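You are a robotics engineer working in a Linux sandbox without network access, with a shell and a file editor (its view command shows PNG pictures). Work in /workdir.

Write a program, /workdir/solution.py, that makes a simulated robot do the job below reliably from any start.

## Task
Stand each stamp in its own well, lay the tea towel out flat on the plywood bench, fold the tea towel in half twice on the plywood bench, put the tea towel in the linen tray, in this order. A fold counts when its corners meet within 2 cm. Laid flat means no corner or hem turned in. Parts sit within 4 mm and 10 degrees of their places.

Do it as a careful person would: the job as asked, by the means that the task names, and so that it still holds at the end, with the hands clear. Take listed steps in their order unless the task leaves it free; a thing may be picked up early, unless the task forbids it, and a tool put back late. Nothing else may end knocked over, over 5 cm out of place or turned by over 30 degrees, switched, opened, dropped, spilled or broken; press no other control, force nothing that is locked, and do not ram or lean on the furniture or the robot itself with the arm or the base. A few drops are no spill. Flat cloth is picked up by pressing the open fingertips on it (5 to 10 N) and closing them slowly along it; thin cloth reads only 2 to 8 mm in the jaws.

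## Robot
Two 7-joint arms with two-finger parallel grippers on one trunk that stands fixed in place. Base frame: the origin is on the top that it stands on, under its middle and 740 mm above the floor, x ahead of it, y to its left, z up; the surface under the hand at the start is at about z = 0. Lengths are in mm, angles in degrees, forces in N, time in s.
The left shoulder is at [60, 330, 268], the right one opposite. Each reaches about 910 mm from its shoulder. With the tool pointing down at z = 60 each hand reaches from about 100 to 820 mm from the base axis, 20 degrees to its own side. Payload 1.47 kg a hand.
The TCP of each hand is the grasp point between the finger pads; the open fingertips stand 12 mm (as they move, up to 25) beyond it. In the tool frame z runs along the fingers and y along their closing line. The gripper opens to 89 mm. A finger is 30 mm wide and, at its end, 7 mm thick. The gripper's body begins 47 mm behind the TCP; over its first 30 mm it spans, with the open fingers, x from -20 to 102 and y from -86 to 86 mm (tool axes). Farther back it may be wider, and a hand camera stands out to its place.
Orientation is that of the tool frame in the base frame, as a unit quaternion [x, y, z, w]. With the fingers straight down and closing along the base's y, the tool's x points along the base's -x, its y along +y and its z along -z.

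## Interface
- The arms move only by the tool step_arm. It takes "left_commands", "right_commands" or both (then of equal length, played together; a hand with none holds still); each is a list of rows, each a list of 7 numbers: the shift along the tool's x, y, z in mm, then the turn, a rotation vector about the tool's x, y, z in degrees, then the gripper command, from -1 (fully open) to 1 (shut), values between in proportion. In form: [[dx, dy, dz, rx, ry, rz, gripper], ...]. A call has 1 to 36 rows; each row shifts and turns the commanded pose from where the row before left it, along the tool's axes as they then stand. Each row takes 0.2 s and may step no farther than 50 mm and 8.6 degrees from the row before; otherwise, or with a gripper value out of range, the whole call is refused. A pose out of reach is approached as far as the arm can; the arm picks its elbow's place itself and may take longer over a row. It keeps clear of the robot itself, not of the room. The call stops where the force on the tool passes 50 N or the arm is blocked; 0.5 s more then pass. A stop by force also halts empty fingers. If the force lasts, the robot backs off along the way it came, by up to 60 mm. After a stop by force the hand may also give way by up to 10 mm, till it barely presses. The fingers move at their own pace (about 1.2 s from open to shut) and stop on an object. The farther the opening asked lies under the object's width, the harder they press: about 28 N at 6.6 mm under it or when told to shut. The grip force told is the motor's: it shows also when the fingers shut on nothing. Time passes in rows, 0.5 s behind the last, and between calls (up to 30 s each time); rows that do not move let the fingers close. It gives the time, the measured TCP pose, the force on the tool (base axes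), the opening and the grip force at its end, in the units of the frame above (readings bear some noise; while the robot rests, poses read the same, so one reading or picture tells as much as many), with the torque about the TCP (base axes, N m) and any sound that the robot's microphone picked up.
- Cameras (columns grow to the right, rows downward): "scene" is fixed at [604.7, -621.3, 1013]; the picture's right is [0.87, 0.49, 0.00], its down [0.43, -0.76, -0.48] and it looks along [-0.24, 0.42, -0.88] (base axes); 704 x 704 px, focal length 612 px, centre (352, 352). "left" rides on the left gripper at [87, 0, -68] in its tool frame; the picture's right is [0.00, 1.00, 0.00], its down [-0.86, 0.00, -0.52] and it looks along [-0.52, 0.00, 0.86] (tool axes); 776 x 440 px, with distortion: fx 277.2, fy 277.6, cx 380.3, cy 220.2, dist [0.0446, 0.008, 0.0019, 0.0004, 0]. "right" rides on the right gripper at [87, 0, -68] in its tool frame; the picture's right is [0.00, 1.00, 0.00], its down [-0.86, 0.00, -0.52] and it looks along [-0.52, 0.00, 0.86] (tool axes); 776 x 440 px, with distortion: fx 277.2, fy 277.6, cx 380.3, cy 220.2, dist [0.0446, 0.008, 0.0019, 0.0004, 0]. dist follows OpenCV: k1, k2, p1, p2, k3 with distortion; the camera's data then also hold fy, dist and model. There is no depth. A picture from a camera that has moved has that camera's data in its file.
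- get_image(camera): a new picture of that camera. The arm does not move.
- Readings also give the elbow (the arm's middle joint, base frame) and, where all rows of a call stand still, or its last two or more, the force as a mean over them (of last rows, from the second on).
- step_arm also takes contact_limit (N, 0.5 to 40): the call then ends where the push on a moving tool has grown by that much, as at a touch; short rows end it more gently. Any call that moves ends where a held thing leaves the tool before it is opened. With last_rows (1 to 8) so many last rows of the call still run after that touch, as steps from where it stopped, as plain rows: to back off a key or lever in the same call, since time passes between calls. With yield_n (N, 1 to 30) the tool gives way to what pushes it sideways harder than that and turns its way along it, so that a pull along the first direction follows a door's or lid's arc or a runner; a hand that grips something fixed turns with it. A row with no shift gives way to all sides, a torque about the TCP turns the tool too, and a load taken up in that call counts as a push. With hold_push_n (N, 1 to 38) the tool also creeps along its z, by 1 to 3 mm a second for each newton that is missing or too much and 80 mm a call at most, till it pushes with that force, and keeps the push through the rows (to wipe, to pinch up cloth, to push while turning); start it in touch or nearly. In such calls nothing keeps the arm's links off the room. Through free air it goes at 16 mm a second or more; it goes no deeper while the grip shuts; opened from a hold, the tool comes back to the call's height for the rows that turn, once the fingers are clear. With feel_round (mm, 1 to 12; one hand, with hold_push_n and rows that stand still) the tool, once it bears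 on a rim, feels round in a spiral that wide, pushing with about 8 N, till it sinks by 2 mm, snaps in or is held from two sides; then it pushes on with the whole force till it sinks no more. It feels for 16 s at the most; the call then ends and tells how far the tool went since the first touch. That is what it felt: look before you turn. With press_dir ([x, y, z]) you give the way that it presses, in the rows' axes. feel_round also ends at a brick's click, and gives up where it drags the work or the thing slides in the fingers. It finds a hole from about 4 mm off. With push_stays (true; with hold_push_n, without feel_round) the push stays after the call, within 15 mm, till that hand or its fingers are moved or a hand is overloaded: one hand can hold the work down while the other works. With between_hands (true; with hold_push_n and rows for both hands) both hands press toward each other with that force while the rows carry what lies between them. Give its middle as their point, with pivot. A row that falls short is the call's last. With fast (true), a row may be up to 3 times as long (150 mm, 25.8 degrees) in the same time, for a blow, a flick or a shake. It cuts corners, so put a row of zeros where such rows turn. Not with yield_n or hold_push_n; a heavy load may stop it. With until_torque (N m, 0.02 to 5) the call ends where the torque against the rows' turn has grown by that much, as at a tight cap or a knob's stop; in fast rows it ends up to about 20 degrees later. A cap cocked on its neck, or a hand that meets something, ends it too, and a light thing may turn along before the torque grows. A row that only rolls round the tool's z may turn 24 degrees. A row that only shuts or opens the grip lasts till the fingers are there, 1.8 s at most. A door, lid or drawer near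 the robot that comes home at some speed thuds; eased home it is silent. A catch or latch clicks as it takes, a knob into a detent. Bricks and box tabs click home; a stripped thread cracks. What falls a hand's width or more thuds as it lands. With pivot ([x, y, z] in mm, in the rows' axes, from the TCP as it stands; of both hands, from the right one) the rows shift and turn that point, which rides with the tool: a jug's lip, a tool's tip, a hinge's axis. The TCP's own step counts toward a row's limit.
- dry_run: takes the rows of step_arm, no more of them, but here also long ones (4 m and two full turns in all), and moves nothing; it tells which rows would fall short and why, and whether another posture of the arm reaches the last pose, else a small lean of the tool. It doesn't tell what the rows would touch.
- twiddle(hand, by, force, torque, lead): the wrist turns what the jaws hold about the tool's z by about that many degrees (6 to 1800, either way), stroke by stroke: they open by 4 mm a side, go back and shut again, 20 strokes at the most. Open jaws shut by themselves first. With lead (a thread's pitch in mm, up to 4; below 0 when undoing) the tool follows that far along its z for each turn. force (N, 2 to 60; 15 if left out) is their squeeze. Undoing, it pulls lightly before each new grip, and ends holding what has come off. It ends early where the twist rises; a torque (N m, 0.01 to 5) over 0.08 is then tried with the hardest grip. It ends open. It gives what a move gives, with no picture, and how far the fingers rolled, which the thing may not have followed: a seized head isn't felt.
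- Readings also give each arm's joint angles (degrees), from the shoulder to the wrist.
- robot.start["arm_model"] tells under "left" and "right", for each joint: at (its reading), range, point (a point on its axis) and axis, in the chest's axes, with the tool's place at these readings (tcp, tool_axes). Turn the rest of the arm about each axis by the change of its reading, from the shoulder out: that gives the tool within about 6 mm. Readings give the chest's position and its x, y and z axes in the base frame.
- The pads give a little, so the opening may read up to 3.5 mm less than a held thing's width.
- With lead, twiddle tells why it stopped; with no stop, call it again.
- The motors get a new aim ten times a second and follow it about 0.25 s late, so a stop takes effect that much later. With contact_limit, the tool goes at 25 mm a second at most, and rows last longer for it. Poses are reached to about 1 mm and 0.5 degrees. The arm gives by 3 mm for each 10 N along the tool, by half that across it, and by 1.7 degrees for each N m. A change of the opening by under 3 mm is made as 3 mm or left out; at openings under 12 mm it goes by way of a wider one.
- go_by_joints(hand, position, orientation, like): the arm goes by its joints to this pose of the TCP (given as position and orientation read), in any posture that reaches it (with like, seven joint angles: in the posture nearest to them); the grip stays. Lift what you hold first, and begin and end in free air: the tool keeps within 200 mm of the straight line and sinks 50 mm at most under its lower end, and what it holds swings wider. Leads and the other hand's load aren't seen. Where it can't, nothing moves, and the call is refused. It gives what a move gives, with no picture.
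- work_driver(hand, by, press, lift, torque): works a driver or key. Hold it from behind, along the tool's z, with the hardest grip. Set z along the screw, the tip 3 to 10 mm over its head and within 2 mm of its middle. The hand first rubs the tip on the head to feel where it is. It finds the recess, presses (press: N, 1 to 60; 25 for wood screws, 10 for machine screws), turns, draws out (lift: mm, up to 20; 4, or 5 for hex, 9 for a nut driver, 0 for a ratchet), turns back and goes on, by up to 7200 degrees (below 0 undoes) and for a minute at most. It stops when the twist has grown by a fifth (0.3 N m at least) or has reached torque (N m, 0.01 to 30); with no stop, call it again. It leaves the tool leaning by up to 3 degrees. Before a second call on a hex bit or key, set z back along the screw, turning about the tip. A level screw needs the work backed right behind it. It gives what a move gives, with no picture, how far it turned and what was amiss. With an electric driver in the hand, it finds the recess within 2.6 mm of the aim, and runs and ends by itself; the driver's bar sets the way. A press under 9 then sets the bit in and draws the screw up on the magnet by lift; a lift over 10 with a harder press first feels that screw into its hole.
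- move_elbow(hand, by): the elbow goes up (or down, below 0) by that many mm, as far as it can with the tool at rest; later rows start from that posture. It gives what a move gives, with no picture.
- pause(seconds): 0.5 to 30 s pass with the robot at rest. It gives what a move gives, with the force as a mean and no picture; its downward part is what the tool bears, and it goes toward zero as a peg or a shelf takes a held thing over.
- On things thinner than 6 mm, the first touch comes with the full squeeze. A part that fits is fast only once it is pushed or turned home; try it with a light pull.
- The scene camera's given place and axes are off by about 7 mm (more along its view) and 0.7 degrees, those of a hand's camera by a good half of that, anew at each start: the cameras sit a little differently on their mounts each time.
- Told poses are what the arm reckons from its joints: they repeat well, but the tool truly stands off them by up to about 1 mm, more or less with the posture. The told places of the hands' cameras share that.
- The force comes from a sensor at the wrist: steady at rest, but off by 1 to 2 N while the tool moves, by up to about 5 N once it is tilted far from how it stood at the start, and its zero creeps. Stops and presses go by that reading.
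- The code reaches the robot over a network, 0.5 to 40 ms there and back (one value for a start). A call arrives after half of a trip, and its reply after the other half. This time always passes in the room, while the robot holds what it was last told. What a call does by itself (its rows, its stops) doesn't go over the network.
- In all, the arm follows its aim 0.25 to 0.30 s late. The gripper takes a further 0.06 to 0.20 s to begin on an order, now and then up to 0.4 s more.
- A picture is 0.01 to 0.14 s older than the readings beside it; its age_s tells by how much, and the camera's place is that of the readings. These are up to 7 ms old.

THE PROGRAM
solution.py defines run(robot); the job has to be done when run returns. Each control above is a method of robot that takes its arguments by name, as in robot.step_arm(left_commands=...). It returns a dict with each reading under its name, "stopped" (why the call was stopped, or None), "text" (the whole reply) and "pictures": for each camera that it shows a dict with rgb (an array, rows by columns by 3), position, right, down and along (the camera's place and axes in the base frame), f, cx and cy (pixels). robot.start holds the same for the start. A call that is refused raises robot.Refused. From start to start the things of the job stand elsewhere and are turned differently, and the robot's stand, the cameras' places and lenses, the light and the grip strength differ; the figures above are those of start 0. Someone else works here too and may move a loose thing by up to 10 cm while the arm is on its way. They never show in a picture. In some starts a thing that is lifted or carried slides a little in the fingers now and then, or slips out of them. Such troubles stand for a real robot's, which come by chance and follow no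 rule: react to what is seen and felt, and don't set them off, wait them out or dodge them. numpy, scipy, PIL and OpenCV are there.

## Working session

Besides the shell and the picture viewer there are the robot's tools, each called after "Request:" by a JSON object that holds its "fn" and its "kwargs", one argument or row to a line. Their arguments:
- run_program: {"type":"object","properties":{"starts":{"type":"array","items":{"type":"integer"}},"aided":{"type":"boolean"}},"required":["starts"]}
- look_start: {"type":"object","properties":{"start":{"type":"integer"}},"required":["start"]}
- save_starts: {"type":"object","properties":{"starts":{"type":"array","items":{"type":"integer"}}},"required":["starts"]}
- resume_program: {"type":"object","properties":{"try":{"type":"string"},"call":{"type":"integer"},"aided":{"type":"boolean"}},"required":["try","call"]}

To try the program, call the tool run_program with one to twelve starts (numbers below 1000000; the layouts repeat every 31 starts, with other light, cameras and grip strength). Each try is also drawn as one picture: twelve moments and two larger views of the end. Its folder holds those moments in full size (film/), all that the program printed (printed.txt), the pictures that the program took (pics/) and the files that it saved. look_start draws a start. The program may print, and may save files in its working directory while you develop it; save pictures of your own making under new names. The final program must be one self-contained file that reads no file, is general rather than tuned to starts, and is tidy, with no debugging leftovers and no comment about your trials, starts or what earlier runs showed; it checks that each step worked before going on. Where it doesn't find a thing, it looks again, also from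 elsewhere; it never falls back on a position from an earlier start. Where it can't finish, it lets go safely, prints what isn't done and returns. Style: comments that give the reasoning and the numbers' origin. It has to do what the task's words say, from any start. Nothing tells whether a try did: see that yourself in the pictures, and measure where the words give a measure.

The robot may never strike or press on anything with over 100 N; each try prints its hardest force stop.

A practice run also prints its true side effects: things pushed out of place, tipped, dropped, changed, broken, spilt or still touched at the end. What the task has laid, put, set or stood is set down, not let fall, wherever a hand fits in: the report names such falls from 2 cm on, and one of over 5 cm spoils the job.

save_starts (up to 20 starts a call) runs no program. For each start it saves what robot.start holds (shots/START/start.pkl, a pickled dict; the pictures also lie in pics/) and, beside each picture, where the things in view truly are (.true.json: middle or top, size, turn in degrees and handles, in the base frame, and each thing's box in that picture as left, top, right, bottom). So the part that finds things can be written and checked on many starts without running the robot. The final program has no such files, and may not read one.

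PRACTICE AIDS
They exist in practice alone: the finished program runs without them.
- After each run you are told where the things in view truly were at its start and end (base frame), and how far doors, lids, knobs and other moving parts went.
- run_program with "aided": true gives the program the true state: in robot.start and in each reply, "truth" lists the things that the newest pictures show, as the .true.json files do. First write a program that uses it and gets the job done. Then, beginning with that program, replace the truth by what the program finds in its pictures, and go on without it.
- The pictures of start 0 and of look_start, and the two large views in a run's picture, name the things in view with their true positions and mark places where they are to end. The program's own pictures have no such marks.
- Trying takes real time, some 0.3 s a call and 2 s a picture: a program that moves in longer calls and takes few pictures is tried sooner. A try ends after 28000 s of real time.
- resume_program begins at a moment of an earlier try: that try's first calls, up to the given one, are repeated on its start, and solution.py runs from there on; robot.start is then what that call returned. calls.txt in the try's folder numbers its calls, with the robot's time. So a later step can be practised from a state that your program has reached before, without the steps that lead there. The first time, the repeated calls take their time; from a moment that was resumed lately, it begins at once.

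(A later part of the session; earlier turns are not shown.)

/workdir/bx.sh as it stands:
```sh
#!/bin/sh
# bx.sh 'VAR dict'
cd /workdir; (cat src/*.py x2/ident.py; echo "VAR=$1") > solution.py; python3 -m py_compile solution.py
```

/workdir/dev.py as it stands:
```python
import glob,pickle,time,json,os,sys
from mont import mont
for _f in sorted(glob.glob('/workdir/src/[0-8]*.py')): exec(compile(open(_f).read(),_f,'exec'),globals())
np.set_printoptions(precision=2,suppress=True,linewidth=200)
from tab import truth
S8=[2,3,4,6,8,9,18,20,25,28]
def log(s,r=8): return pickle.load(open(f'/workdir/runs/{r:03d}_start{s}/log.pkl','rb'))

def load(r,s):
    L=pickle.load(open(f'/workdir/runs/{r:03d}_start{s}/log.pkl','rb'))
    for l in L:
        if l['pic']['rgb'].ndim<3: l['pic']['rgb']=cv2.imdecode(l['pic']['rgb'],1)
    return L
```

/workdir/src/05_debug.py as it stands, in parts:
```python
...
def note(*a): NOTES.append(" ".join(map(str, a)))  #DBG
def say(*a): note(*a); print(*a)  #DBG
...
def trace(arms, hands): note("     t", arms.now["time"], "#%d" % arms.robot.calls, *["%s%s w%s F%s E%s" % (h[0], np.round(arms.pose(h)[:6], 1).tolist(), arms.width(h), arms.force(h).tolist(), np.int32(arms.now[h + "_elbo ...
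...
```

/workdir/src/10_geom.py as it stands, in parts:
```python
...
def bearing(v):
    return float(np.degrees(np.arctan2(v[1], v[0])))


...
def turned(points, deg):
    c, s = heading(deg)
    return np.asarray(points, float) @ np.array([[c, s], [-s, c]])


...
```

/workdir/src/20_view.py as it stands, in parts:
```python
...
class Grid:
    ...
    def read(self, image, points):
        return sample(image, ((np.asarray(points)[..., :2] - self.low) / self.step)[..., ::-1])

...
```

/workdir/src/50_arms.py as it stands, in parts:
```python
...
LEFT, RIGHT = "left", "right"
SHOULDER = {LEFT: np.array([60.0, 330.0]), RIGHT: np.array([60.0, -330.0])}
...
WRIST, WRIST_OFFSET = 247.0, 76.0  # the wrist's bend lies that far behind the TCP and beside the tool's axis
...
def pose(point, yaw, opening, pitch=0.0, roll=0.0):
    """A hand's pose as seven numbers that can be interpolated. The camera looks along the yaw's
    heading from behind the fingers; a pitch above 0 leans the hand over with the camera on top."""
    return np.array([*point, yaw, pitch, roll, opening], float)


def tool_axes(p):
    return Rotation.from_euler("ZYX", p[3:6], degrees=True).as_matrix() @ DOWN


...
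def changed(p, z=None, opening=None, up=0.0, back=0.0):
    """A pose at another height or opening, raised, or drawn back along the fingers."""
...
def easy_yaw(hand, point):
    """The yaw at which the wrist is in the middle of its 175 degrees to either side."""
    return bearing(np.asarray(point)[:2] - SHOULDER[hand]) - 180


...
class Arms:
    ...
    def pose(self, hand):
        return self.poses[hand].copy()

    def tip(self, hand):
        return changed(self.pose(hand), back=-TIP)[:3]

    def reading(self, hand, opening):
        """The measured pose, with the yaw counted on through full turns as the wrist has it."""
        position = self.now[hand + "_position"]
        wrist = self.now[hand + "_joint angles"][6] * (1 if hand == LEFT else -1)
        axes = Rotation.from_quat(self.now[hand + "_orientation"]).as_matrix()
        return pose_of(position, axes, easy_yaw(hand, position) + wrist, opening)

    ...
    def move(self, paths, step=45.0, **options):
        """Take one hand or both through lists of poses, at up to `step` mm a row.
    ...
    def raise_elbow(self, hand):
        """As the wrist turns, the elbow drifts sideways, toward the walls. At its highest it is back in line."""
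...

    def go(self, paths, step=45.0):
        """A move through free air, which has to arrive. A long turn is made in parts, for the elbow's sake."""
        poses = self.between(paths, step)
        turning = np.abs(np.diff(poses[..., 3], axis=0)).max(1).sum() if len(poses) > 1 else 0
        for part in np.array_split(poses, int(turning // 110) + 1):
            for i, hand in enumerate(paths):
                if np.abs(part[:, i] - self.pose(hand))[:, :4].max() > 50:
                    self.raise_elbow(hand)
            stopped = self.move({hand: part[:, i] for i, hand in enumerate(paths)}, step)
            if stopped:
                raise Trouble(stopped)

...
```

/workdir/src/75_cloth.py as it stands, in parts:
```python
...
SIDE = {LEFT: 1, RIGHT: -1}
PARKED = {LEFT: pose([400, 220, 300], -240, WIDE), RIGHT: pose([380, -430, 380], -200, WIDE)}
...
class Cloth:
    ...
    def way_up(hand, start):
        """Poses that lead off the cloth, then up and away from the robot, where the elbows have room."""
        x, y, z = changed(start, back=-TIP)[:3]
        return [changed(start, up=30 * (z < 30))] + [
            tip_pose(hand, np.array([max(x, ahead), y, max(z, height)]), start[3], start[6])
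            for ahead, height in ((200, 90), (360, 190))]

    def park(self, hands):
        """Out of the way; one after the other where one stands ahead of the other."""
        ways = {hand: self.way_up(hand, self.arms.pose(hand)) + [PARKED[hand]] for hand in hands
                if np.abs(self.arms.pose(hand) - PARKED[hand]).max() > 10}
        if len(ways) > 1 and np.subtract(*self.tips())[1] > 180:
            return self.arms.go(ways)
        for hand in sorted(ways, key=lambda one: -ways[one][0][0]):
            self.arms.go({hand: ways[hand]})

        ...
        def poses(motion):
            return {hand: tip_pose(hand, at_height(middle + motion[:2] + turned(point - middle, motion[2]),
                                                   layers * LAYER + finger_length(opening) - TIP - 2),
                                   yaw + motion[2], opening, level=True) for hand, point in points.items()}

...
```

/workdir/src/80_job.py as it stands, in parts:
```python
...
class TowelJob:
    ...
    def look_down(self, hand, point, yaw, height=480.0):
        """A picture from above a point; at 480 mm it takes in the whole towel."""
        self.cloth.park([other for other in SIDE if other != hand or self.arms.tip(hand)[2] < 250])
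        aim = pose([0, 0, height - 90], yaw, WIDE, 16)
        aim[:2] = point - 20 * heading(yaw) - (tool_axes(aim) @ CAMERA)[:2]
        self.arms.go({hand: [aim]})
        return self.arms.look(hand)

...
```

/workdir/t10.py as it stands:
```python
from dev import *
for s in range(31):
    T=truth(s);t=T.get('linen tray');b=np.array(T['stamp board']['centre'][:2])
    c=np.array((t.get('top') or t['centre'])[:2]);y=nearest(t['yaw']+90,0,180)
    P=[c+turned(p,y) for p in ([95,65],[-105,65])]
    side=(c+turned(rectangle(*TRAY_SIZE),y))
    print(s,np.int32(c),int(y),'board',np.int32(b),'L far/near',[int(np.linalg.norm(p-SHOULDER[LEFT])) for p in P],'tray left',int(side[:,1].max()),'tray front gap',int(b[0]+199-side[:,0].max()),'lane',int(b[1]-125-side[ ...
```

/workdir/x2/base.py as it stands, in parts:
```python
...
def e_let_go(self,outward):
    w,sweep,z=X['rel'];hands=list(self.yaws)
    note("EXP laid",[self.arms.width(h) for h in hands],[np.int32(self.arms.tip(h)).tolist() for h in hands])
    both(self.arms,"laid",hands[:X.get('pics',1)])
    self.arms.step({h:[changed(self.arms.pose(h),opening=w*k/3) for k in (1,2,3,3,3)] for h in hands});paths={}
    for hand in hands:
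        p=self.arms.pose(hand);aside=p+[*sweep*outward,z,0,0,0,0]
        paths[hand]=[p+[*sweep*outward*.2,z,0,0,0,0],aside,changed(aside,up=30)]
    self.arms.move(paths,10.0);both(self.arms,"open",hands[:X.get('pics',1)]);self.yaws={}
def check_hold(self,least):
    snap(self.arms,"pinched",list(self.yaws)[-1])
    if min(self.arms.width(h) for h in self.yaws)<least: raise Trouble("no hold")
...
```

```bash
cd /workdir && ls runs | tail -14 && python3 t10.py 2>/dev/null | head -40; for d in runs/028_start*; do python3 - $d <<'E'
import sys,re
L=open(sys.argv[1]+'/notes.txt').read()
l=[list(map(int,m)) for m in re.findall(r' l\[[^\]]*\] w\S+ F\[[^\]]*\] E\[(-?\d+), (-?\d+), (-?\d+)\]',L)]
r=[list(map(int,m)) for m in re.findall(r' r\[[^\]]*\] w\S+ F\[[^\]]*\] E\[(-?\d+), (-?\d+), (-?\d+)\]',L)]
print(sys.argv[1],'L ymax',max(l,key=lambda e:e[1]),'xmin',min(l),'R ymin',min(r,key=lambda e:e[1]),'xmin',min(r))
E
done
```

```text
027_start5
027_start57
028_start0
028_start1
028_start18
028_start22
028_start26
028_start30
028_start31
028_start32
028_start36
028_start49
028_start5
028_start57
0 [ 386 -426] 21 board [406 305] L far/near [768, 760] tray left -274 tray front gap 47 lane 454
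1 [ 459 -359] 25 board [456 355] L far/near [746, 728] tray left -201 tray front gap 21 lane 431
2 [ 420 -326] -9 board [406 305] L far/near [763, 634] tray left -197 tray front gap 27 lane 377
3 [ 370 -462] -9 board [406 205] L far/near [850, 743] tray left -333 tray front gap 77 lane 413
4 [ 439 -366] -4 board [456 255] L far/near [797, 683] tray left -248 tray front gap 66 lane 378
5 [ 386 -414] -12 board [406 305] L far/near [822, 699] tray left -279 tray front gap 57 lane 459
6 [ 335 -369] -6 board [356 255] L far/near [746, 648] tray left -247 tray front gap 67 lane 377
7 [ 483 -491] 5 board [456 205] L far/near [906, 826] tray left -371 tray front gap 20 lane 451
8 [ 418 -377] -23 board [456 255] L far/near [830, 670] tray left -222 tray front gap 63 lane 352
9 [ 469 -347] 8 board [456 255] L far/near [776, 693] tray left -220 tray front gap 29 lane 350
10 [ 375 -453] 23 board [406 205] L far/near [782, 788] tray left -298 tray front gap 56 lane 378
11 [ 411 -422] 12 board [456 255] L far/near [795, 748] tray left -287 tray front gap 82 lane 417
12 [ 301 -426] 27 board [356 255] L far/near [718, 755] tray left -265 tray front gap 78 lane 395
13 [ 428 -390] 14 board [456 255] L far/near [774, 726] tray left -251 tray front gap 62 lane 381
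14 [ 456 -316] 4 board [456 305] L far/near [752, 654] tray left -198 tray front gap 49 lane 378
15 [ 441 -463] 16 board [456 255] L far/near [838, 803] tray left -320 tray front gap 47 lane 450
16 [ 458 -445] 14 board [456 255] L far/near [836, 788] tray left -306 tray front gap 32 lane 436
17 [ 437 -484] -1 board [456 205] L far/near [887, 795] tray left -374 tray front gap 73 lane 454
18 [ 315 -377] 11 board [356 355] L far/near [709, 677] tray left -244 tray front gap 79 lane 474
19 [ 395 -401] 22 board [406 305] L far/near [749, 741] tray left -247 tray front gap 37 lane 427
20 [ 418 -323] -15 board [456 255] L far/near [771, 625] tray left -182 tray front gap 71 lane 312
21 [ 416 -408] -12 board [456 255] L far/near [834, 705] tray left -273 tray front gap 77 lane 403
22 [ 410 -373] -10 board [456 355] L far/near [797, 672] tray left -242 tray front gap 85 lane 472
23 [ 358 -465] 2 board [406 205] L far/near [825, 758] tray left -352 tray front gap 100 lane 432
24 [ 419 -474] 31 board [456 255] L far/near [809, 836] tray left -308 tray front gap 58 lane 438
25 [ 397 -365] -9 board [406 205] L far/near [781, 660] tray left -236 tray front gap 50 lane 316
26 [ 357 -434] 7 board [406 305] L far/near [787, 735] tray left -309 tray front gap 93 lane 489
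27 [ 445 -329] -24 board [456 355] L far/near [809, 640] tray left -172 tray front gap 36 lane 402
28 [ 372 -340] 25 board [406 255] L far/near [680, 682] tray left -182 tray front gap 58 lane 312
29 [ 408 -337] 23 board [406 305] L far/near [702, 686] tray left -182 tray front gap 23 lane 362
30 [ 447 -416] 11 board [456 305] L far/near [812, 752] tray left -283 tray front gap 47 lane 463
runs/028_start0 L ymax [152, 520, 477] xmin [-68, 341, 536] R ymin [22, -593, 400] xmin [-68, -286, 533]
runs/028_start1 L ymax [97, 568, 441] xmin [-72, 279, 530] R ymin [108, -532, 482] xmin [-34, -430, 532]
runs/028_start18 L ymax [240, 425, 484] xmin [-93, 329, 523] R ymin [8, -543, 469] xmin [-88, -275, 520]
runs/028_start22 L ymax [133, 510, 493] xmin [-69, 327, 536] R ymin [108, -585, 415] xmin [-118, -440, 480]
runs/028_start26 L ymax [134, 536, 470] xmin [-73, 273, 528] R ymin [6, -594, 395] xmin [-69, -292, 534]
runs/028_start30 L ymax [194, 482, 484] xmin [-73, 261, 525] R ymin [65, -603, 387] xmin [-51, -276, 539]
runs/028_start31 L ymax [135, 530, 475] xmin [-69, 313, 535] R ymin [40, -600, 389] xmin [-72, -254, 523]
runs/028_start32 L ymax [123, 567, 435] xmin [-73, 280, 530] R ymin [108, -521, 490] xmin [-32, -429, 533]
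runs/028_start36 L ymax [162, 540, 453] xmin [-69, 330, 536] R ymin [66, -602, 385] xmin [-114, -440, 482]
runs/028_start49 L ymax [243, 441, 475] xmin [-93, 327, 522] R ymin [27, -538, 477] xmin [-90, -286, 521]
runs/028_start5 L ymax [160, 532, 461] xmin [-61, 370, 536] R ymin [66, -606, 380] xmin [-76, -264, 524]
runs/028_start57 L ymax [120, 543, 466] xmin [-70, 303, 533] R ymin [-1, -593, 394] xmin [-47, -303, 544]
```

```bash
cd /workdir && python3 -c "
import pickle,numpy as np
M=pickle.load(open('shots/0/start.pkl','rb'))['arm_model']
for h in M: print(h,M[h]['range'])
"; cat x2/e13.py | sed -n 1,200p | cut -c1-260 | head -120
```

```text
left [[-175.0, 175.0], [-116.0, 118.0], [-175.0, 175.0], [-3.0, 181.0], [-175.0, 175.0], [-95.0, 178.0], [-175.0, 175.0]]
right [[-175.0, 175.0], [-116.0, 118.0], [-175.0, 175.0], [-3.0, 181.0], [-175.0, 175.0], [-95.0, 178.0], [-175.0, 175.0]]
def e_lane(self):
    tray_side=(self.tray[0]+turned(rectangle(*TRAY_SIZE),self.tray[1]))[:,1].max()
    return np.array([min(self.front-20,635)-213,min(max(-50,tray_side+TOWEL[1]/2+55),self.board_side-TOWEL[1]/2-20)])
TowelJob.lane=e_lane
def e_column(self,seen):
    shown,options=seen.shares.reshape(7,5)>0.5,[]
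    for column,inner in ((0,1),(6,5),(1,2),(5,4)):
        ends=seen.places[[5*column,5*column+4]]
        if shown[[column,inner]][:,[0,4]].all() and np.linalg.norm(ends[0]-ends[1])>175 and ends[:,1].max()<self.board_side-15:
            o=unit(ends[0]-ends[1]);options.append((shown[[column,inner]].sum()+ends[:,0].mean()/100+X['col1']*(column in (1,5)),[ends[0]+8*o,ends[1]-8*o],5*column))
    return max(options,key=lambda option:option[0],default=[None]*3)[1:]
TowelJob.open_column=e_column
def arcs(self,c=None):
    c=(own() if c is None else c).astype(float);d=c[:,0]-self.front
    c[:,0]=np.where((d>-3)&(c[:,2]<0),np.hypot(d,c[:,2]-1),d);return c
def I(a): return str(np.int32(np.round(a)).tolist()).replace(' ','')
def state(self,tag):
    c=arcs(self)
    if 'order' in X: c=c[X['order']];(say if tag not in('held','apex') else note)("EXP",tag,I(c[0]),I(c[1]-c[0]),I(c[2]-c[3]),I(c[3]-c[0]),max(gaps()) if max(gaps())<150 else '')
    else: say("EXP",tag,I(c[np.lexsort((-c[:,1],c[:,0]<-150))]),TRUTH['tea towel']['lies_open'])
def peek(self,tag):
    picture(self.arms,"scene");tw(tag);state(self,tag)
def slide(self,points,by,w=50,f=4,turn=0,yaws=None):
    C,A=self.cloth,self.arms;grips={h:tip_pose(h,at_height(p,4.0),yaws[h] if yaws else -180,w,level=True) for h,p in points.items()}
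    if all(np.abs(A.pose(h)-g)[:6].max()<130 for h,g in grips.items()) and len(grips)>1: A.go({h:[changed(g,up=60),changed(g,up=25)] for h,g in grips.items()})
    else:
        C.park([h for h in SIDE if h not in grips or len(grips)>1]);A.go({h:C.way_up(h,g)[::-1] for h,g in grips.items()})
    A.move({h:[changed(g,up=2)] for h,g in grips.items()},6.0,contact_limit=f);A.step({h:[A.pose(h)]*4 for h in grips},hold_push_n=f)
    n=min(33,int(max(np.linalg.norm(b) for b in by.values())/6)+1);paths={}
    for h,g in grips.items():
        d=tip_pose(h,at_height(points[h]+by[h],4.0),g[3]+turn,w,level=True)-g;paths[h]=[A.pose(h)+d*k for k in [*np.linspace(0,1,n+1)[1:],1,1]]
    A.step(paths,hold_push_n=f);A.move({h:[changed(A.pose(h),up=30)] for h in grips},10.0)
def side(h): return np.array([0.,SIDE[h]])
def under(h,x,y,z,w,lean=55): return lower_finger(np.array([x,y,z]),side(h),lean,w,-180)
def held(h,p,z,lean=55,roll=0,fwd=0,turn=0):
    axes=spin([0,0,turn])@spin([0,fwd,0])@spin(np.cross([0,0,1],[*side(h),0])*lean)@tool_axes(pose([0,0,0],-180-SIDE[h]*roll,0))
    return pose_of(at_height(p,z)-TIP*axes[:,2],axes,-180-SIDE[h]*roll+turn,0)
def take_corners(self,ys,bite=20,deep=-42):
    C,A=self.cloth,self.arms;x=self.front+24;P=lambda d,z,w:{h:under(h,x,y+SIDE[h]*d,z,w) for h,y in ys.items()}
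    way=lambda *st:{h:[p[h] for p in st] for h in ys}
    up={h:changed(A.pose(h),z=max(A.pose(h)[2],130)) for h in ys}
    A.go(way(up,{h:tip_pose(h,np.array([x-50,y+SIDE[h]*70,130]),-180,75,25*side(h)) for h,y in ys.items()},P(20,45,75)),30.0)
    e=A.move(way(P(20,deep,75)),12.0,contact_limit=6)
    if e: say("EXP down",e[:40],[A.tip(h) for h in ys])
    both(A,"beside",list(ys)[:1]);A.go(way(P(-bite,deep,75)),8.0)
    A.move(way(P(-bite,-12,45),P(-bite,-2,22),P(-bite,0,12),{h:changed(p,opening=0) for h,p in P(-bite,0,4).items()}),4.0);A.grip({h:0.0 for h in ys});both(A,"held",list(ys)[-1:])
    for h in ys:
        C.yaws[h]=-180;j=(own()-A.tip(h))@tool_axes(A.pose(h));note("EXP face",h[0],A.width(h),I(j[np.linalg.norm(j,axis=1)<70]))
    if min(A.width(h) for h in ys)<1: raise Trouble("corner not held")
def carry(self,stations,step):
    rows=np.array([[*np.ravel(s[0]),*s[1:],0,0,0][:9] for s in stations],float)
    rows=np.vstack([rows[:1]]+[a+(b-a)*np.linspace(0,1,int(np.abs(b-a)[5:].sum()/20)+2)[1:,None] for a,b in zip(rows,rows[1:])])
    self.arms.go({h:[held(h,r[2*i:2*i+2],*r[4:]) for r in rows] for i,h in enumerate(SIDE)},step)
def drop_corners(self,w=16,turn=0,rise=0,fwd=0):
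    A=self.arms;both(A,"laid",SIDE);o={h:turned(side(h),turn) for h in SIDE}
    A.step({h:[rolled(changed(A.pose(h),opening=3),-o[h],k,0,0) for k in (w,)*4] for h in SIDE})
    A.move({h:[changed(A.pose(h),back=40)+[*o[h]*X['slant'],0,0,0,0,0]] for h in SIDE},6.0)
    A.move({h:[changed(A.pose(h),up=70)] for h in SIDE},20.0);self.cloth.yaws={}
def slide_out(self,c,over=28):
    o=turned(unit(c[0]-c[1]),-90);v=turned(o,90);T=pair_at([self.front+over,self.lane()[1]],90,np.linalg.norm(c[0]-c[1]));turn=-bearing(o)
    pts={h:c[i]-50*o-SIDE[h]*45*v for i,h in enumerate(SIDE)}
    slide(self,pts,{h:T[i]-[50,SIDE[h]*45]-pts[h] for i,h in enumerate(SIDE)},turn=turn,yaws={h:-180-turn for h in SIDE})
    picture(self.arms,"scene");tw("out");a=arcs(self);a=a[np.argsort(-a[:,0])[:2]];a=a[np.argsort(-a[:,1])];note("EXP out",I(a-at_height(T-[self.front,0],0.)))
    return dict(zip(SIDE,T[:,1]))
def hang(self,roll=80):
    C,A=self.cloth,self.arms;F=self.front;S=C.tips();span=S[0,1]-S[1,1]-4;m=S[:,1].mean();at=lambda b:pair_at([F-b,m],90,span);L=430
    carry(self,[(S,20,55,0,0),(at(0),90,55,roll*.5,-5),(at(30),220,60,roll,-10),(at(20),340,60,roll,-20),(at(0),L+14,60,roll,-30),(at(-28),L+14,60,roll,-35)],30.0)
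    both(A,"hang",["left"]);return at,[(at(-28),L+14,60,roll,-35),(at(-28),L-75,60,roll,-30),(at(70),L-110,60,roll,-10),(at(180),255,55,roll,5)]
def face_over(self,z,roll,over):
    A=self.arms;at,st=hang(self);b=422-.5*z-over
    carry(self,st+[(at(b-48),170,50,100,25),(at(b),z,48,roll,32)],20.0);both(A,"low",[LEFT])
    A.step({h:[changed(A.pose(h),opening=30)]*4 for h in SIDE})
    A.go({h:[changed(A.pose(h),back=35),changed(A.pose(h),back=35,up=70)+[60,0,0,0,0,0,0],held(h,at(200)[i]+side(h)*30,200,30,40,0)+[0,0,0,0,0,0,50]] for i,h in enumerate(SIDE)},20.0);self.cloth.yaws={}
    peek(self,"over");c=arcs(self);n=c[np.argsort(c[:,0])[:2]];n=n[np.argsort(-n[:,1])];f=c[np.argsort(-c[:,0])[:2]];f=f[np.argsort(-f[:,1])]
    if f[:,0].max()>-10: slide(self,{h:np.array([self.front+n[i,0]+90,n[i,1]-SIDE[h]*45]) for i,h in enumerate(SIDE)},{h:np.array([-18-f[:,0].max(),0]) for h in SIDE})
def f1(self,c0,kappa,lean,low,w,more):
    C,A=self.cloth,self.arms;F=self.front;c=own().astype(float);far=np.argsort(-c[:,0])[:2];far=far[np.argsort(-c[far,1])];near=np.argsort(c[:,0])[:2];near=near[np.argsort(-c[near,1])]
    d=(c[far[0]]+c[near[0]]-c[far[1]]-c[near[1]])[:2]/2@unit((c[far]-c[near]).mean(0)[:2])
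    take_corners(self,slide_out(self,c[far,:2]));a=arcs(self)[far,0]-24;at,st=hang(self);span=np.linalg.norm(np.subtract(*at(0)));b=300
    carry(self,st+[(at(b),170,50,80,25)],20.0);both(A,"back",SIDE);X['order']=[near[0],far[0],far[1],near[1]]
    n=arcs(self)[near];note("EXP back",I(n));b+=n[:,0].mean()+6
    if b>303: carry(self,[(at(b),170,50,80,25)],10.0);both(A,"back2",[LEFT])
    fold=214-arcs(self)[near,0].mean();carry(self,[(at(fold+40),196,55,80,8),(at(fold),204,55,80,0)],15.0);both(A,"apex",SIDE)
    n=arcs(self)[near];k=np.array([-1,1])*d/2*kappa;T=np.array([[F+n[i,0]-a[i]+more+k[i]*.5,n[:,1].mean()+SIDE[h]*(span+3)/2] for i,h in enumerate(SIDE)])
    S=C.tips();D=(T-S)[:,0].mean();kk=np.outer(k*.5,[1,0])
    carry(self,[(S+(T-S)*(1-r/D)+(T-S)*[0,.5]*r/D*(r<160)+kk*(r>10),z,l,ro) for r,z,l,ro in ((150,150+c0,55,80),(100,100+c0,52,65),(45,45+c0,lean,30),(12,12+c0*.7,lean,8),(0,low,lean,0))],14.0)
    drop_corners(self,w);picture(A,"scene");tw("F1");say("EXP d",I(d),"a",I(a),"low",I(n),"moved",I((arcs(self)[near]-n)[:,:2]));state(self,"F1")
def shift(self,p,way,w=80,f=4):
    C,A=self.cloth,self.arms;h=LEFT;turn=way[-1][1];y0=nearest(-180,easy_yaw(h,p)-turn/2,90);P=lambda q,t:tip_pose(h,at_height(q,X['layers']*1.9+ext(w)-TIP),y0+t,w,level=True);g=P(p,0)
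    C.park([RIGHT]);A.go({h:C.way_up(h,g)[::-1][(np.abs(A.pose(h)-g)[:2].max()<200)*1:]})
    A.move({h:[changed(g,up=0)]},6.0,contact_limit=f);A.step({h:[A.pose(h)]*4},hold_push_n=f);note("EXP press",A.pose(h)[2]-g[2],A.force(h));last=g
    for q,t in way:
        e=P(p+q,t);d=e-last;last=e;n=min(33,int(max(np.linalg.norm(d[:2])/6,abs(d[3])/X['rate']))+1)
        A.step({h:[A.pose(h)+d*k for k in [*np.linspace(0,1,n+1)[1:],1]]},hold_push_n=f)
    A.move({h:[changed(A.pose(h),up=35)]},10.0)
def turn_packet(self,p,turn,back):
    d=np.array([self.front-back,self.lane()[1]])-p;shift(self,p,[(d,0),(d,turn)],X['w'],X['f']);return p+d
def out_packet(self,seen,over):
    far,near=corners4(seen);mid=(far.mean(0)+near.mean(0))/2;turn=90-bearing(far[0]-far[1]);p=mid+(far.mean(0)-mid)*.35
    q=p+turned(far-p,turn);d=np.array([self.front+over,self.lane()[1]])-q.mean(0);c=arcs(self)+[self.front,0,0];shift(self,p,[(d,turn)],X['w'],X['f'])
    picture(self.arms,"scene");tw("out");note("EXP outerr",I((arcs(self)[:,:2]+[self.front,0])-(p+turned(c[:,:2]-p,turn)+d)));return q+d,p+turned(near-p,turn)+d
def f2(self,c0,lean,low,w,more,roll):
    C,A=self.cloth,self.arms;F=self.front;O=X['order'];X['layers']=2;c=own()[O,:2]*1.;v=unit(c[0]+c[1]-c[2]-c[3]);turn=X['turn']
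    p=turn_packet(self,c.mean(0)-107*turned(v,-90),turn+90-bearing(v),205);seen=self.look(p,"F1",p[0],440);state(self,"F1b")
    far,near=out_packet(self,seen,29);c=arcs(self);hi=np.argsort(-c[:,0])[:2];lowi=np.argsort(c[:,0])[:2];k=int(turn<0);ys=far[:,1].copy();ys[k]=c[hi,1].mean()
    C.park(list(SIDE));take_corners(self,dict(zip(SIDE,ys)));state(self,"held");S=C.tips();a=c[hi,0].mean()-24;span=S[0,1]-S[1,1]-3;m=S[:,1].mean();at=lambda b:pair_at([F-b,m],90,span)
    carry(self,[(S,20,55,0,0),(at(-10),60,55,30),(at(15),105,55,65),(at(40),140,55,90)],15.0);both(A,"apex",SIDE);state(self,"apex")
    n=own()[lowi,:2].mean(0);bar=bearing(near[0]-near[1]);v=heading(bar)*(1-2*k);u=turned(heading(bar),-90);t=n+u*(a-more)-v*(abs(ys[k]-S[k,1])-1.5);T=np.array([t,t-v*(span+3)])[::1-2*k]
    S=C.tips();D=(S-T)[:,0].mean();note("EXP aim",I(T),I(D),bar)
    carry(self,[(S+(T-S)*(1-r/D)+(T-S)*[0,.5]*r/D,z,l,ro) for r,z,l,ro in ((105,105+c0,52,100),(45,45+c0,lean,roll-25),(12,12+c0*.7,lean,roll-5),(0,low,lean,roll))],14.0)
    drop_corners(self,w);peek(self,"F2");return T.mean(0)+u*72
def t7(self,p,bite,roll,lean):
    C,A=self.cloth,self.arms;F=self.front;O=X['order'];X['layers']=4;p=turn_packet(self,p,-X['turn'],150)
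    seen=self.look(p,"F2",p[0],380);state(self,"F2b");far,near=out_packet(self,seen,33);c=arcs(self)
    if max(gaps())>60: raise Trouble("bad fold")
    C.park(list(SIDE));take_corners(self,dict(zip(SIDE,far[:,1])),bite+2,-42);S=C.tips();span=S[0,1]-S[1,1]-2;L=210;top=L+TRAY_RIM+18
    carry(self,[(S,20,55,0),(S-[25,0],70,55,roll*.4),(S-[85,0],150,55,roll*.8),(S-[130,0],top,55,roll)],20.0)
    mid,yaw,_=self.tray;u=heading(yaw);mid=mid+turned([0,8],yaw);at=lambda s:pair_at(mid+u*s,yaw+90,span);end=L-115;far=ramp(np.linalg.norm(at(end)[0]-SHOULDER[LEFT]),780,900)
    fw=lambda s:25*ramp(mid[0]+s,330,200);s0=-118
    carry(self,[(at(s0),top,50,roll,fw(s0),yaw)],25.0)
```

```bash
cd /workdir && python3 - <<'E'
import re
s=open('src/50_arms.py').read()
s=s.replace('''    def go(self, paths, step=45.0):''','''    def wound(self, hand):
        """An elbow that has swung round the shoulder leaves the first and third joints turned against each other."""
        return abs(self.now[hand + "_joint angles"][2]) > 55

    def unwind(self, hand, aim):
        """Go by the joints to an upright pose, in the posture that has the elbow above the shoulder."""
        easy, sign = easy_yaw(hand, aim), 1 if hand == LEFT else -1
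        try:
            self.now = self.robot.go_by_joints(
                hand=hand, position=aim[:3].tolist(), orientation=Rotation.from_matrix(tool_axes(aim)).as_quat().tolist(),
                like=[-sign * (easy + 180), -10, 0, 120, 0, 70, sign * (aim[3] - easy)])
        except self.robot.Refused as refusal:
            say("EXP refused", refusal)  #DBG
            return
        self.poses[hand] = self.reading(hand, self.pose(hand)[6])
        note("EXP unwound", hand, self.now[hand + "_joint angles"]); trace(self, [hand])  #DBG

    def go(self, paths, step=45.0):''')
open('src/50_arms.py','w').write(s)
s=open('src/75_cloth.py').read()
s=s.replace('''        ways = {hand: self.way_up(hand, self.arms.pose(hand)) + [PARKED[hand]] for hand in hands
''','''        for hand in hands:
            if self.arms.wound(hand):
                self.arms.move({hand: [changed(self.arms.pose(hand), z=max(self.arms.pose(hand)[2], 170))]})
                self.arms.unwind(hand, PARKED[hand])
        ways = {hand: self.way_up(hand, self.arms.pose(hand)) + [PARKED[hand]] for hand in hands
''')
open('src/75_cloth.py','w').write(s)
s=open('src/80_job.py').read()
s=s.replace('''        self.cloth.park([other for other in SIDE if other != hand or self.arms.tip(hand)[2] < 250])
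''','''        self.cloth.park([one for one in SIDE if one != hand or self.arms.tip(hand)[2] < 250 or self.arms.wound(hand)])
''')
open('src/80_job.py','w').write(s)
s=open('fake.py').read()
s=s.replace('''    def raise_elbow(s,h): s.k[h].raise_elbow()''','''    def raise_elbow(s,h):
        here=s.pose(h);reach=(here[:3]-WRIST*tool_axes(here)[:,2])[:2]-SHOULDER[h];s.k[h].go(here[:3],tool_axes(here))
        if abs(turned(s.k[h].elbow[:2]-SHOULDER[h],-bearing(reach))[1])>50: s.k[h].raise_elbow()
    def wound(s,h): return abs(s.k[h].q[2])>55
    def unwind(s,h,aim):
        easy,sign=easy_yaw(h,aim),SIDE[h];s.k[h].q=np.array([-sign*(easy+180),-10,0,120,0,70,sign*(aim[3]-easy)],float);s.k[h].go(aim[:3],tool_axes(aim),40);s.poses[h]=changed(aim,opening=s.poses[h][6])
        if '-v' in sys.argv: print('UNWOUND',h,np.int32(s.k[h].q))''')
s=s.replace("np.int32(s.k[h].q[4:]).tolist()","np.int32(s.k[h].q).tolist()")
open('fake.py','w').write(s)
E
./bx.sh '{}'; python3 f5.py 3 -v | awk '/^after1|^lay2|^held|^after2|UNW|BAD|start|None/' | cut -c1-260 | tail -50
```

```text
start 3
start ('r', [370, -500, 366], [-90, 16, 0, 89], [11, -20, -39, 105, 1, 97, -115], [3, -376, 556])
start ('r', [373, -475, 362], [-129, 0, 0, 89], [2, -26, -19, 114, -8, 90, -66], [-25, -350, 552])
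start ('r', [380, -430, 355], [-200, 0, 0, 89], [-23, -26, 4, 117, 2, 89, 0], [-15, -291, 553])
start ('l', [390, -76, 366], [-270, 16, 0, 89], [38, -1, 7, 95, 11, 74, -46], [91, 296, 562])
held ('l', [593, 17, 381], [-290, 57, -29, 0], [-35, 4, 51, 106, 65, 54, -112], [131, 329, 557]) ('r', [593, -247, 381], [-69, 57, 29, 0], [-34, 5, 18, 102, 61, 83, -123], [132, -359, 555])
held ('l', [633, 17, 444], [-305, 52, -47, 0], [-33, 9, 52, 97, 61, 50, -115], [148, 339, 551]) ('r', [633, -247, 444], [-54, 52, 47, 0], [-33, 8, 19, 92, 64, 81, -126], [145, -365, 550])
held ('l', [310, 17, 146], [-266, 51, 18, 0], [-31, -13, 53, 148, 74, 69, -122], [47, 272, 559]) ('r', [310, -247, 146], [-93, 51, -18, 0], [-36, -9, 15, 147, 40, 85, -136], [71, -320, 565])
held ('l', [233, 16, 79], [-295, 55, 0, 0], [-28, -6, 58, 157, 80, 61, -150], [77, 288, 562]) ('r', [233, -247, 79], [-64, 55, 0, 0], [-36, -5, 14, 158, 36, 77, -162], [85, -332, 564])
UNWOUND left [ 17 -23   0 128   0  75 -42]
held ('l', [593, 17, 381], [-290, 57, -29, 0], [0, 3, 15, 106, 68, 56, -113], [127, 317, 557]) ('r', [593, -247, 381], [-69, 57, 29, 0], [-48, 5, 33, 102, 59, 82, -123], [130, -365, 555])
held ('l', [633, 17, 444], [-305, 52, -47, 0], [0, 6, 15, 96, 67, 54, -117], [143, 316, 553]) ('r', [633, -247, 444], [-54, 52, 47, 0], [-47, 9, 34, 92, 61, 79, -126], [142, -375, 550])
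held ('l', [265, 17, 170], [-233, 37, 42, 0], [5, -21, 20, 156, 72, 66, -89], [-2, 317, 558]) ('r', [265, -247, 170], [-126, 37, -42, 0], [-53, -22, 28, 152, 41, 96, -113], [39, -260, 556])
held ('l', [369, 17, 204], [-252, 53, 13, 0], [3, -18, 19, 149, 79, 56, -110], [12, 315, 561]) ('r', [369, -247, 204], [-107, 53, -13, 0], [-37, -17, 13, 146, 51, 86, -126], [36, -296, 562])
after1 ('l', [400, 220, 275], [-240, 0, 0, 89], [32, -24, -12, 128, -5, 75, -37], [3, 379, 556]) ('r', [380, -430, 355], [-200, 0, 0, 89], [-5, -26, -8, 117, -3, 89, 6], [-27, -329, 552])
after1 ('l', [400, -76, 316], [-270, 16, 0, 89], [48, 0, -3, 103, 12, 66, -48], [95, 294, 561])
held ('l', [517, -30, 145], [-270, 55, 0, 0], [20, 17, 1, 119, 77, 50, -125], [186, 279, 532]) ('r', [517, -199, 145], [-90, 55, 0, 0], [-29, 13, 22, 124, 55, 66, -132], [171, -370, 540])
lay2 ('l', [387, -22, 58], [-300, 42, -21, 0], [27, 10, 7, 140, 92, 35, -160], [149, 275, 546]) ('r', [393, -190, 57], [-59, 42, 21, 0], [-28, 2, 25, 150, 63, 52, -167], [124, -339, 558])
lay2 ('l', [353, -24, 17], [-341, 17, -42, 0], [123, 96, -82, 150, 141, 110, -173], [-57, 59, 229]) ('r', [359, -192, 17], [-18, 17, 42, 0], [-90, 42, 77, 161, 5, 19, -173], [107, -538, 475])
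lay2 ('l', [357, -31, 24], [-341, 17, -42, 24], [123, 96, -83, 149, 140, 110, -172], [-54, 58, 229]) ('r', [363, -184, 24], [-18, 17, 42, 24], [-90, 42, 78, 161, 6, 19, -172], [110, -536, 476])
lay2 ('l', [357, 0, 55], [-341, 17, -42, 24], [120, 98, -89, 153, 136, 118, -174], [-41, 53, 223]) ('r', [363, -216, 55], [-18, 17, 42, 24], [-105, 41, 89, 160, 5, 30, -171], [59, -530, 488])
lay2 ('l', [357, 0, 125], [-341, 17, -42, 24], [116, 99, -104, 152, 126, 125, -170], [-25, 47, 231]) ('r', [363, -216, 125], [-18, 17, 42, 24], [-121, 44, 109, 159, 5, 42, -162], [2, -519, 489])
after2 ('l', [357, 0, 152], [-341, 17, -42, 24], [114, 99, -109, 151, 122, 128, -169], [-17, 44, 237])
UNWOUND left [ 17 -23   0 128   0  75 -42]
after2 ('r', [363, -216, 152], [-18, 17, 42, 24], [-125, 46, 115, 158, 5, 46, -159], [-14, -518, 486])
UNWOUND right [-17 -26   0 117   0  89   2]
after2 ('l', [400, 220, 275], [-240, 0, 0, 89], [17, -23, 0, 128, 0, 75, -42], [-6, 351, 557]) ('r', [380, -430, 355], [-200, 0, 0, 89], [-17, -26, 0, 117, 0, 89, 2], [-20, -304, 553])
after2 ('l', [455, -76, 316], [-270, 16, 0, 89], [31, 7, 10, 93, 11, 68, -51], [132, 275, 551])
held ('l', [310, -323, 252], [-228, 33, 42, 0], [33, 23, 32, 100, 49, 30, -39], [176, 218, 518]) ('r', [298, -419, 252], [-146, 33, -42, 0], [-39, -11, -11, 129, 27, 104, -101], [48, -334, 565])
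held ('l', [262, -388, 253], [-229, 30, 43, 0], [44, 32, 29, 88, 40, 30, -26], [181, 175, 491]) ('r', [247, -483, 253], [-148, 30, -43, 0], [-44, -5, -17, 122, 19, 109, -106], [63, -355, 564])
    None lane -115 shift 0 rows 2113 elbow x min -57 y max 538 wall 560.0
```

```bash
cd /workdir && cat > k2.py <<'E'
import pickle,glob,numpy as np,sys
from scipy.spatial.transform import Rotation
for d in sorted(glob.glob('runs/028_start*')):
    L=pickle.load(open(d+'/log.pkl','rb'))
    idx=[i for i,e in enumerate(L) if e.get('tag')=='F2']
    for i in idx[:1]:
        j=max(k for k in range(i) if L[k].get('tag')=='laid');n=L[j]['now']
        for h in ('left','right'):
            R=Rotation.from_quat(n[h+'_orientation']).as_matrix()
            print(d[9:],h[0],np.int32(n[h+'_position']),np.round(R[:,0],2),np.round(R[:,2],2),np.int32(n[h+'_joint angles']),np.int32(n[h+'_elbow']))
E
python3 k2.py; sed -n 120,200p x2/e13.py | cut -c1-330; tail -1 runs/028_start0/solution.py 2>/dev/null | cut -c1-1500; ls runs/028_start0
```

```text
start0 l [350  35  32] [-0.91 -0.29  0.3 ] [-0.   -0.71 -0.7 ] [ -46   48   64  157  -15   -9 -135] [256 468 444]
start0 r [ 350 -171   34] [-0.91  0.29  0.3 ] [-0.01  0.71 -0.7 ] [ -88   57   68  161  -40   17 -136] [ 116 -587  407]
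start1 l [383 109  31] [-0.91 -0.3   0.3 ] [ 0.   -0.71 -0.7 ] [ -66   53   65  155  -26    5 -137] [204 536 425]
start1 r [388 -92  33] [-0.91  0.29  0.3 ] [-0.    0.71 -0.7 ] [ -58   45   73  154   26    4 -175] [ 219 -490  462]
start18 l [273  52  33] [-0.91 -0.3   0.3 ] [-0.   -0.71 -0.7 ] [ -37   36   47  167  -48  -25 -105] [246 422 481]
start18 r [ 281 -157   33] [-0.91  0.3   0.3 ] [-0.    0.71 -0.71] [  88  -44  -96  176   11    5 -174] [ 107 -538  475]
start22 l [388  75  33] [-0.91 -0.3   0.29] [ 0.   -0.71 -0.71] [ -53   45   73  152   31    1 -176] [231 477 462]
start22 r [ 396 -126   32] [-0.91  0.29  0.3 ] [-0.    0.71 -0.7 ] [ -71   58   65  152  -38   11 -131] [ 190 -559  405]
start26 l [335  37  33] [-0.91 -0.3   0.29] [ 0.   -0.71 -0.71] [ -46   47   63  160  -18  -11 -132] [253 466 448]
start26 r [ 341 -163   33] [-0.91  0.29  0.3 ] [ 0.    0.71 -0.7 ] [ -87   56   67  163  -42   13 -135] [ 121 -581  413]
start30 l [375  -9  39] [-0.91 -0.29  0.3 ] [-0.   -0.71 -0.71] [ -35   48   63  149  -10   -8 -133] [278 431 442]
start30 r [ 395 -212   37] [-0.9   0.29  0.31] [-0.01  0.71 -0.7 ] [ -91   63   71  152  -39   29 -139] [ 102 -601  382]
start31 l [341  29  38] [-0.91 -0.29  0.3 ] [ 0.   -0.71 -0.7 ] [ -46   47   65  159  -15  -11 -133] [255 464 448]
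start31 r [ 346 -171   39] [-0.91  0.29  0.3 ] [-0.01  0.71 -0.7 ] [ -91   60   69  161  -47   20 -131] [ 103 -595  394]
start32 l [391 101  39] [-0.91 -0.3   0.3 ] [-0.   -0.71 -0.7 ] [ -65   54   66  153  -30    6 -132] [208 535 423]
start32 r [388 -98  39] [-0.91  0.3   0.3 ] [ 0.    0.71 -0.71] [ -60   43   75  154   27    5 -175] [ 209 -489  470]
start36 l [337  66  38] [-0.91 -0.3   0.3 ] [ 0.   -0.71 -0.71] [ -56   47   65  162  -24   -6 -131] [227 495 449]
start36 r [ 340 -139   38] [-0.91  0.29  0.3 ] [-0.    0.71 -0.7 ] [ -82   59   66  161  -53   13 -122] [ 141 -583  401]
start49 l [280  47  38] [-0.91 -0.3   0.3 ] [ 0.01 -0.71 -0.7 ] [ -42   39   54  168  -40  -22 -112] [243 441 475]
start49 r [ 287 -154   38] [-0.91  0.3   0.3 ] [-0.    0.71 -0.7 ] [  88  -43  -93  175   15    6 -174] [ 107 -535  479]
start5 l [338  66  32] [-0.91 -0.3   0.3 ] [-0.   -0.7  -0.71] [ -55   48   64  161  -23   -7 -132] [231 495 447]
start5 r [ 338 -134   32] [-0.91  0.3   0.3 ] [ 0.01  0.71 -0.71] [ -80   59   63  161  -60   11 -116] [ 152 -582  396]
start57 l [337  45  40] [-0.91 -0.29  0.31] [-0.01 -0.71 -0.7 ] [ -51   47   65  160  -20   -8 -130] [241 480 450]
start57 r [ 338 -164   38] [-0.91  0.29  0.3 ] [-0.    0.71 -0.7 ] [ -89   56   68  163  -42   15 -134] [ 113 -585  412]
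    carry(self,[(at(s0),top,50,roll,fw(s0),yaw)],25.0)
    carry(self,[(at(s0+6),L+12,50,roll,fw(s0),yaw),(at(-85),L-12,50,roll,fw(-85),yaw),(at(end-130),L*.66,50,roll,fw(end-130),yaw),(at(end-60),70,45,roll*.5,-15*far,yaw),(at(end-12),32,lean,0,-22*far,yaw)],14.0)
    e=A.move({h:[held(h,at(end)[i],15,lean,0,-22*far,yaw)] for i,h in enumerate(SIDE)},5.0,contact_limit=4)
    drop_corners(self,12,yaw,1/np.tan(np.radians(lean)))
def e_run(self):
    self.find_tray();point=np.array([400.0,-80.0]);k=0
    for n in range(7):
        try:
            seen=self.look(point,"S");lane,t=self.lane(),TRUTH.get("tea towel")
            note("EXP seen",round(seen.flatness(),1),t and (t["lies_open"],gaps()),lane,self.front)
            if seen.flatness()<14 or t['lies_open']>.985: break
            kind,*par=X['over'];setup('clean',inset=par[0] if kind=='take' else 0);end,(pair,cell)=self.clean_end(seen),self.open_column(seen)
            if end and kind=='take':
                points,yaws=share_out(end[0],lane-[TOWEL[0]/2,0]);k+=1;e_take(self.cloth,points,end[1],yaws,38,1.8);self.turn_over(TOWEL[0]-20)
            elif end:
                k+=1;take_corners(self,slide_out(self,np.array(sorted(end[0],key=lambda p:-p[1]))));face_over(self,*par)
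            elif pair:
                say("EXP dirty",cell//5);setup('dirty',rel=(30,0,0))
                self.cloth.take_ridges(*share_out(pair,lane-[150,0]))
                self.turn_over(TOWEL[0]/2+abs(SPOTS[cell,0])+12,268)
            else:
                say("EXP tug");setup('tug',rel=(30,0,0));self.tug(seen);point=seen.box[0];continue
            point=lane
        except Trouble as trouble:
            say("EXP trouble",str(trouble)[:80]);snap(self.arms,"trouble","scene");self.cloth.give_up_hold(self.lane()-[120,0])
    if TRUTH['tea towel']['lies_open']<.97: return
    try:
        state(self,"flat %s %d"%(X['over'],k))
        setup('F1');f1(self,*X['f1'])
        setup('F2');p=f2(self,*X['f2'])
        setup('T');t7(self,p,*X['t'])
        self.cloth.park([LEFT,RIGHT]);self.look_down(RIGHT,self.tray[0],-90);tw("T",top=self.tray[0]);state(self,"T")
    except Trouble as trouble:
        say("EXP trouble",X['name'],str(trouble)[:80]);snap(self.arms,"trouble","scene");self.cloth.give_up_hold(self.lane())
TowelJob.run=e_run
VAR={0: {'col1': 4, 'over': ('face', 80, 130, 20), 'f1': (20, 0.7, 45, 13, 22, 0), 'slant': 0, 'turn': 90, 'w': 80, 'f': 4, 'rate': 4, 'f2': (22, 45, 16, 24, 0, 155), 't': (20, 60, 40)}, 1: {'col1': 4, 'over': ('face', 90, 130, 20), 'f1': (20, 0.7, 45, 13, 22, 0), 'slant': 12, 'turn': 90, 'w': 80, 'f': 6, 'rate': 4, 'f2': (30, 45, 16, 24, 0, 155), 't': (20, 60, 40)}, 5: {'col1': 4, 'over': ('face', 80, 130, 20), 'f1': (20, 0.7, 45, 18, 22, 0), 'slant': 0, 'turn': 90, 'w': 80, 'f': 4, 'rate': 7, 'f2': (14, 45, 16, 24, 0, 155), 't': (20, 60, 40)}, 18: {'col1': 4, 'over': ('face', 90, 130, 20), 'f1': (20, 0.7, 45, 18, 22, 0), 'slant': 12, 'turn': -90, 'w': 80, 'f': 6, 'rate': 7, 'f2': (22, 45, 16, 24, 0, 155), 't': (20, 60, 40)}, 22: {'col1':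 4, 'over': ('face', 80, 130, 20), 'f1': (20, 0.7, 45, 13, 22, 0), 'slant': 0, 'turn': -90, 'w': 80, 'f': 4, 'rate': 4, 'f2': (30, 45, 16, 24, 0, 155), 't': (20, 60, 40)}, 26: {'col1': 4, 'over': ('face', 90, 130, 20), 'f1': (20, 0.7, 45, 13, 22, 0), 'slant': 12, 'turn': -90, 'w': 80, 'f': 6, 'rate': 4, 'f2': (14, 45, 16, 24, 0, 155), 't': (20, 60, 40)}, 30: {'col1': 4, 'over': ('face', 80, 130, 20), 'f1': (20, 1.0, 45, 18, 22, 0), 'slant': 0, 'turn': 90, 'w': 80, 'f': 4, 'rate': 7, 'f2': (22, 45, 22, 24, 0, 155), 't': (20, 60, 40)}, 31: {'col1': 4, 'over': ('face', 90, 130, 20), 'f1': (20, 1.0, 45, 18, 22, 0), 'slant': 12, 'turn': 90, 'w': 80, 'f': 6, 'rate': 7, 'f2': (30, 45, 22, 24, 0, 155), 't': (20, 60, 40)}, 32: {'col1': 4, 'over': ('f
calls.txt
film
film.png
log.pkl
notes.txt
pics
printed.txt
solution.py
```

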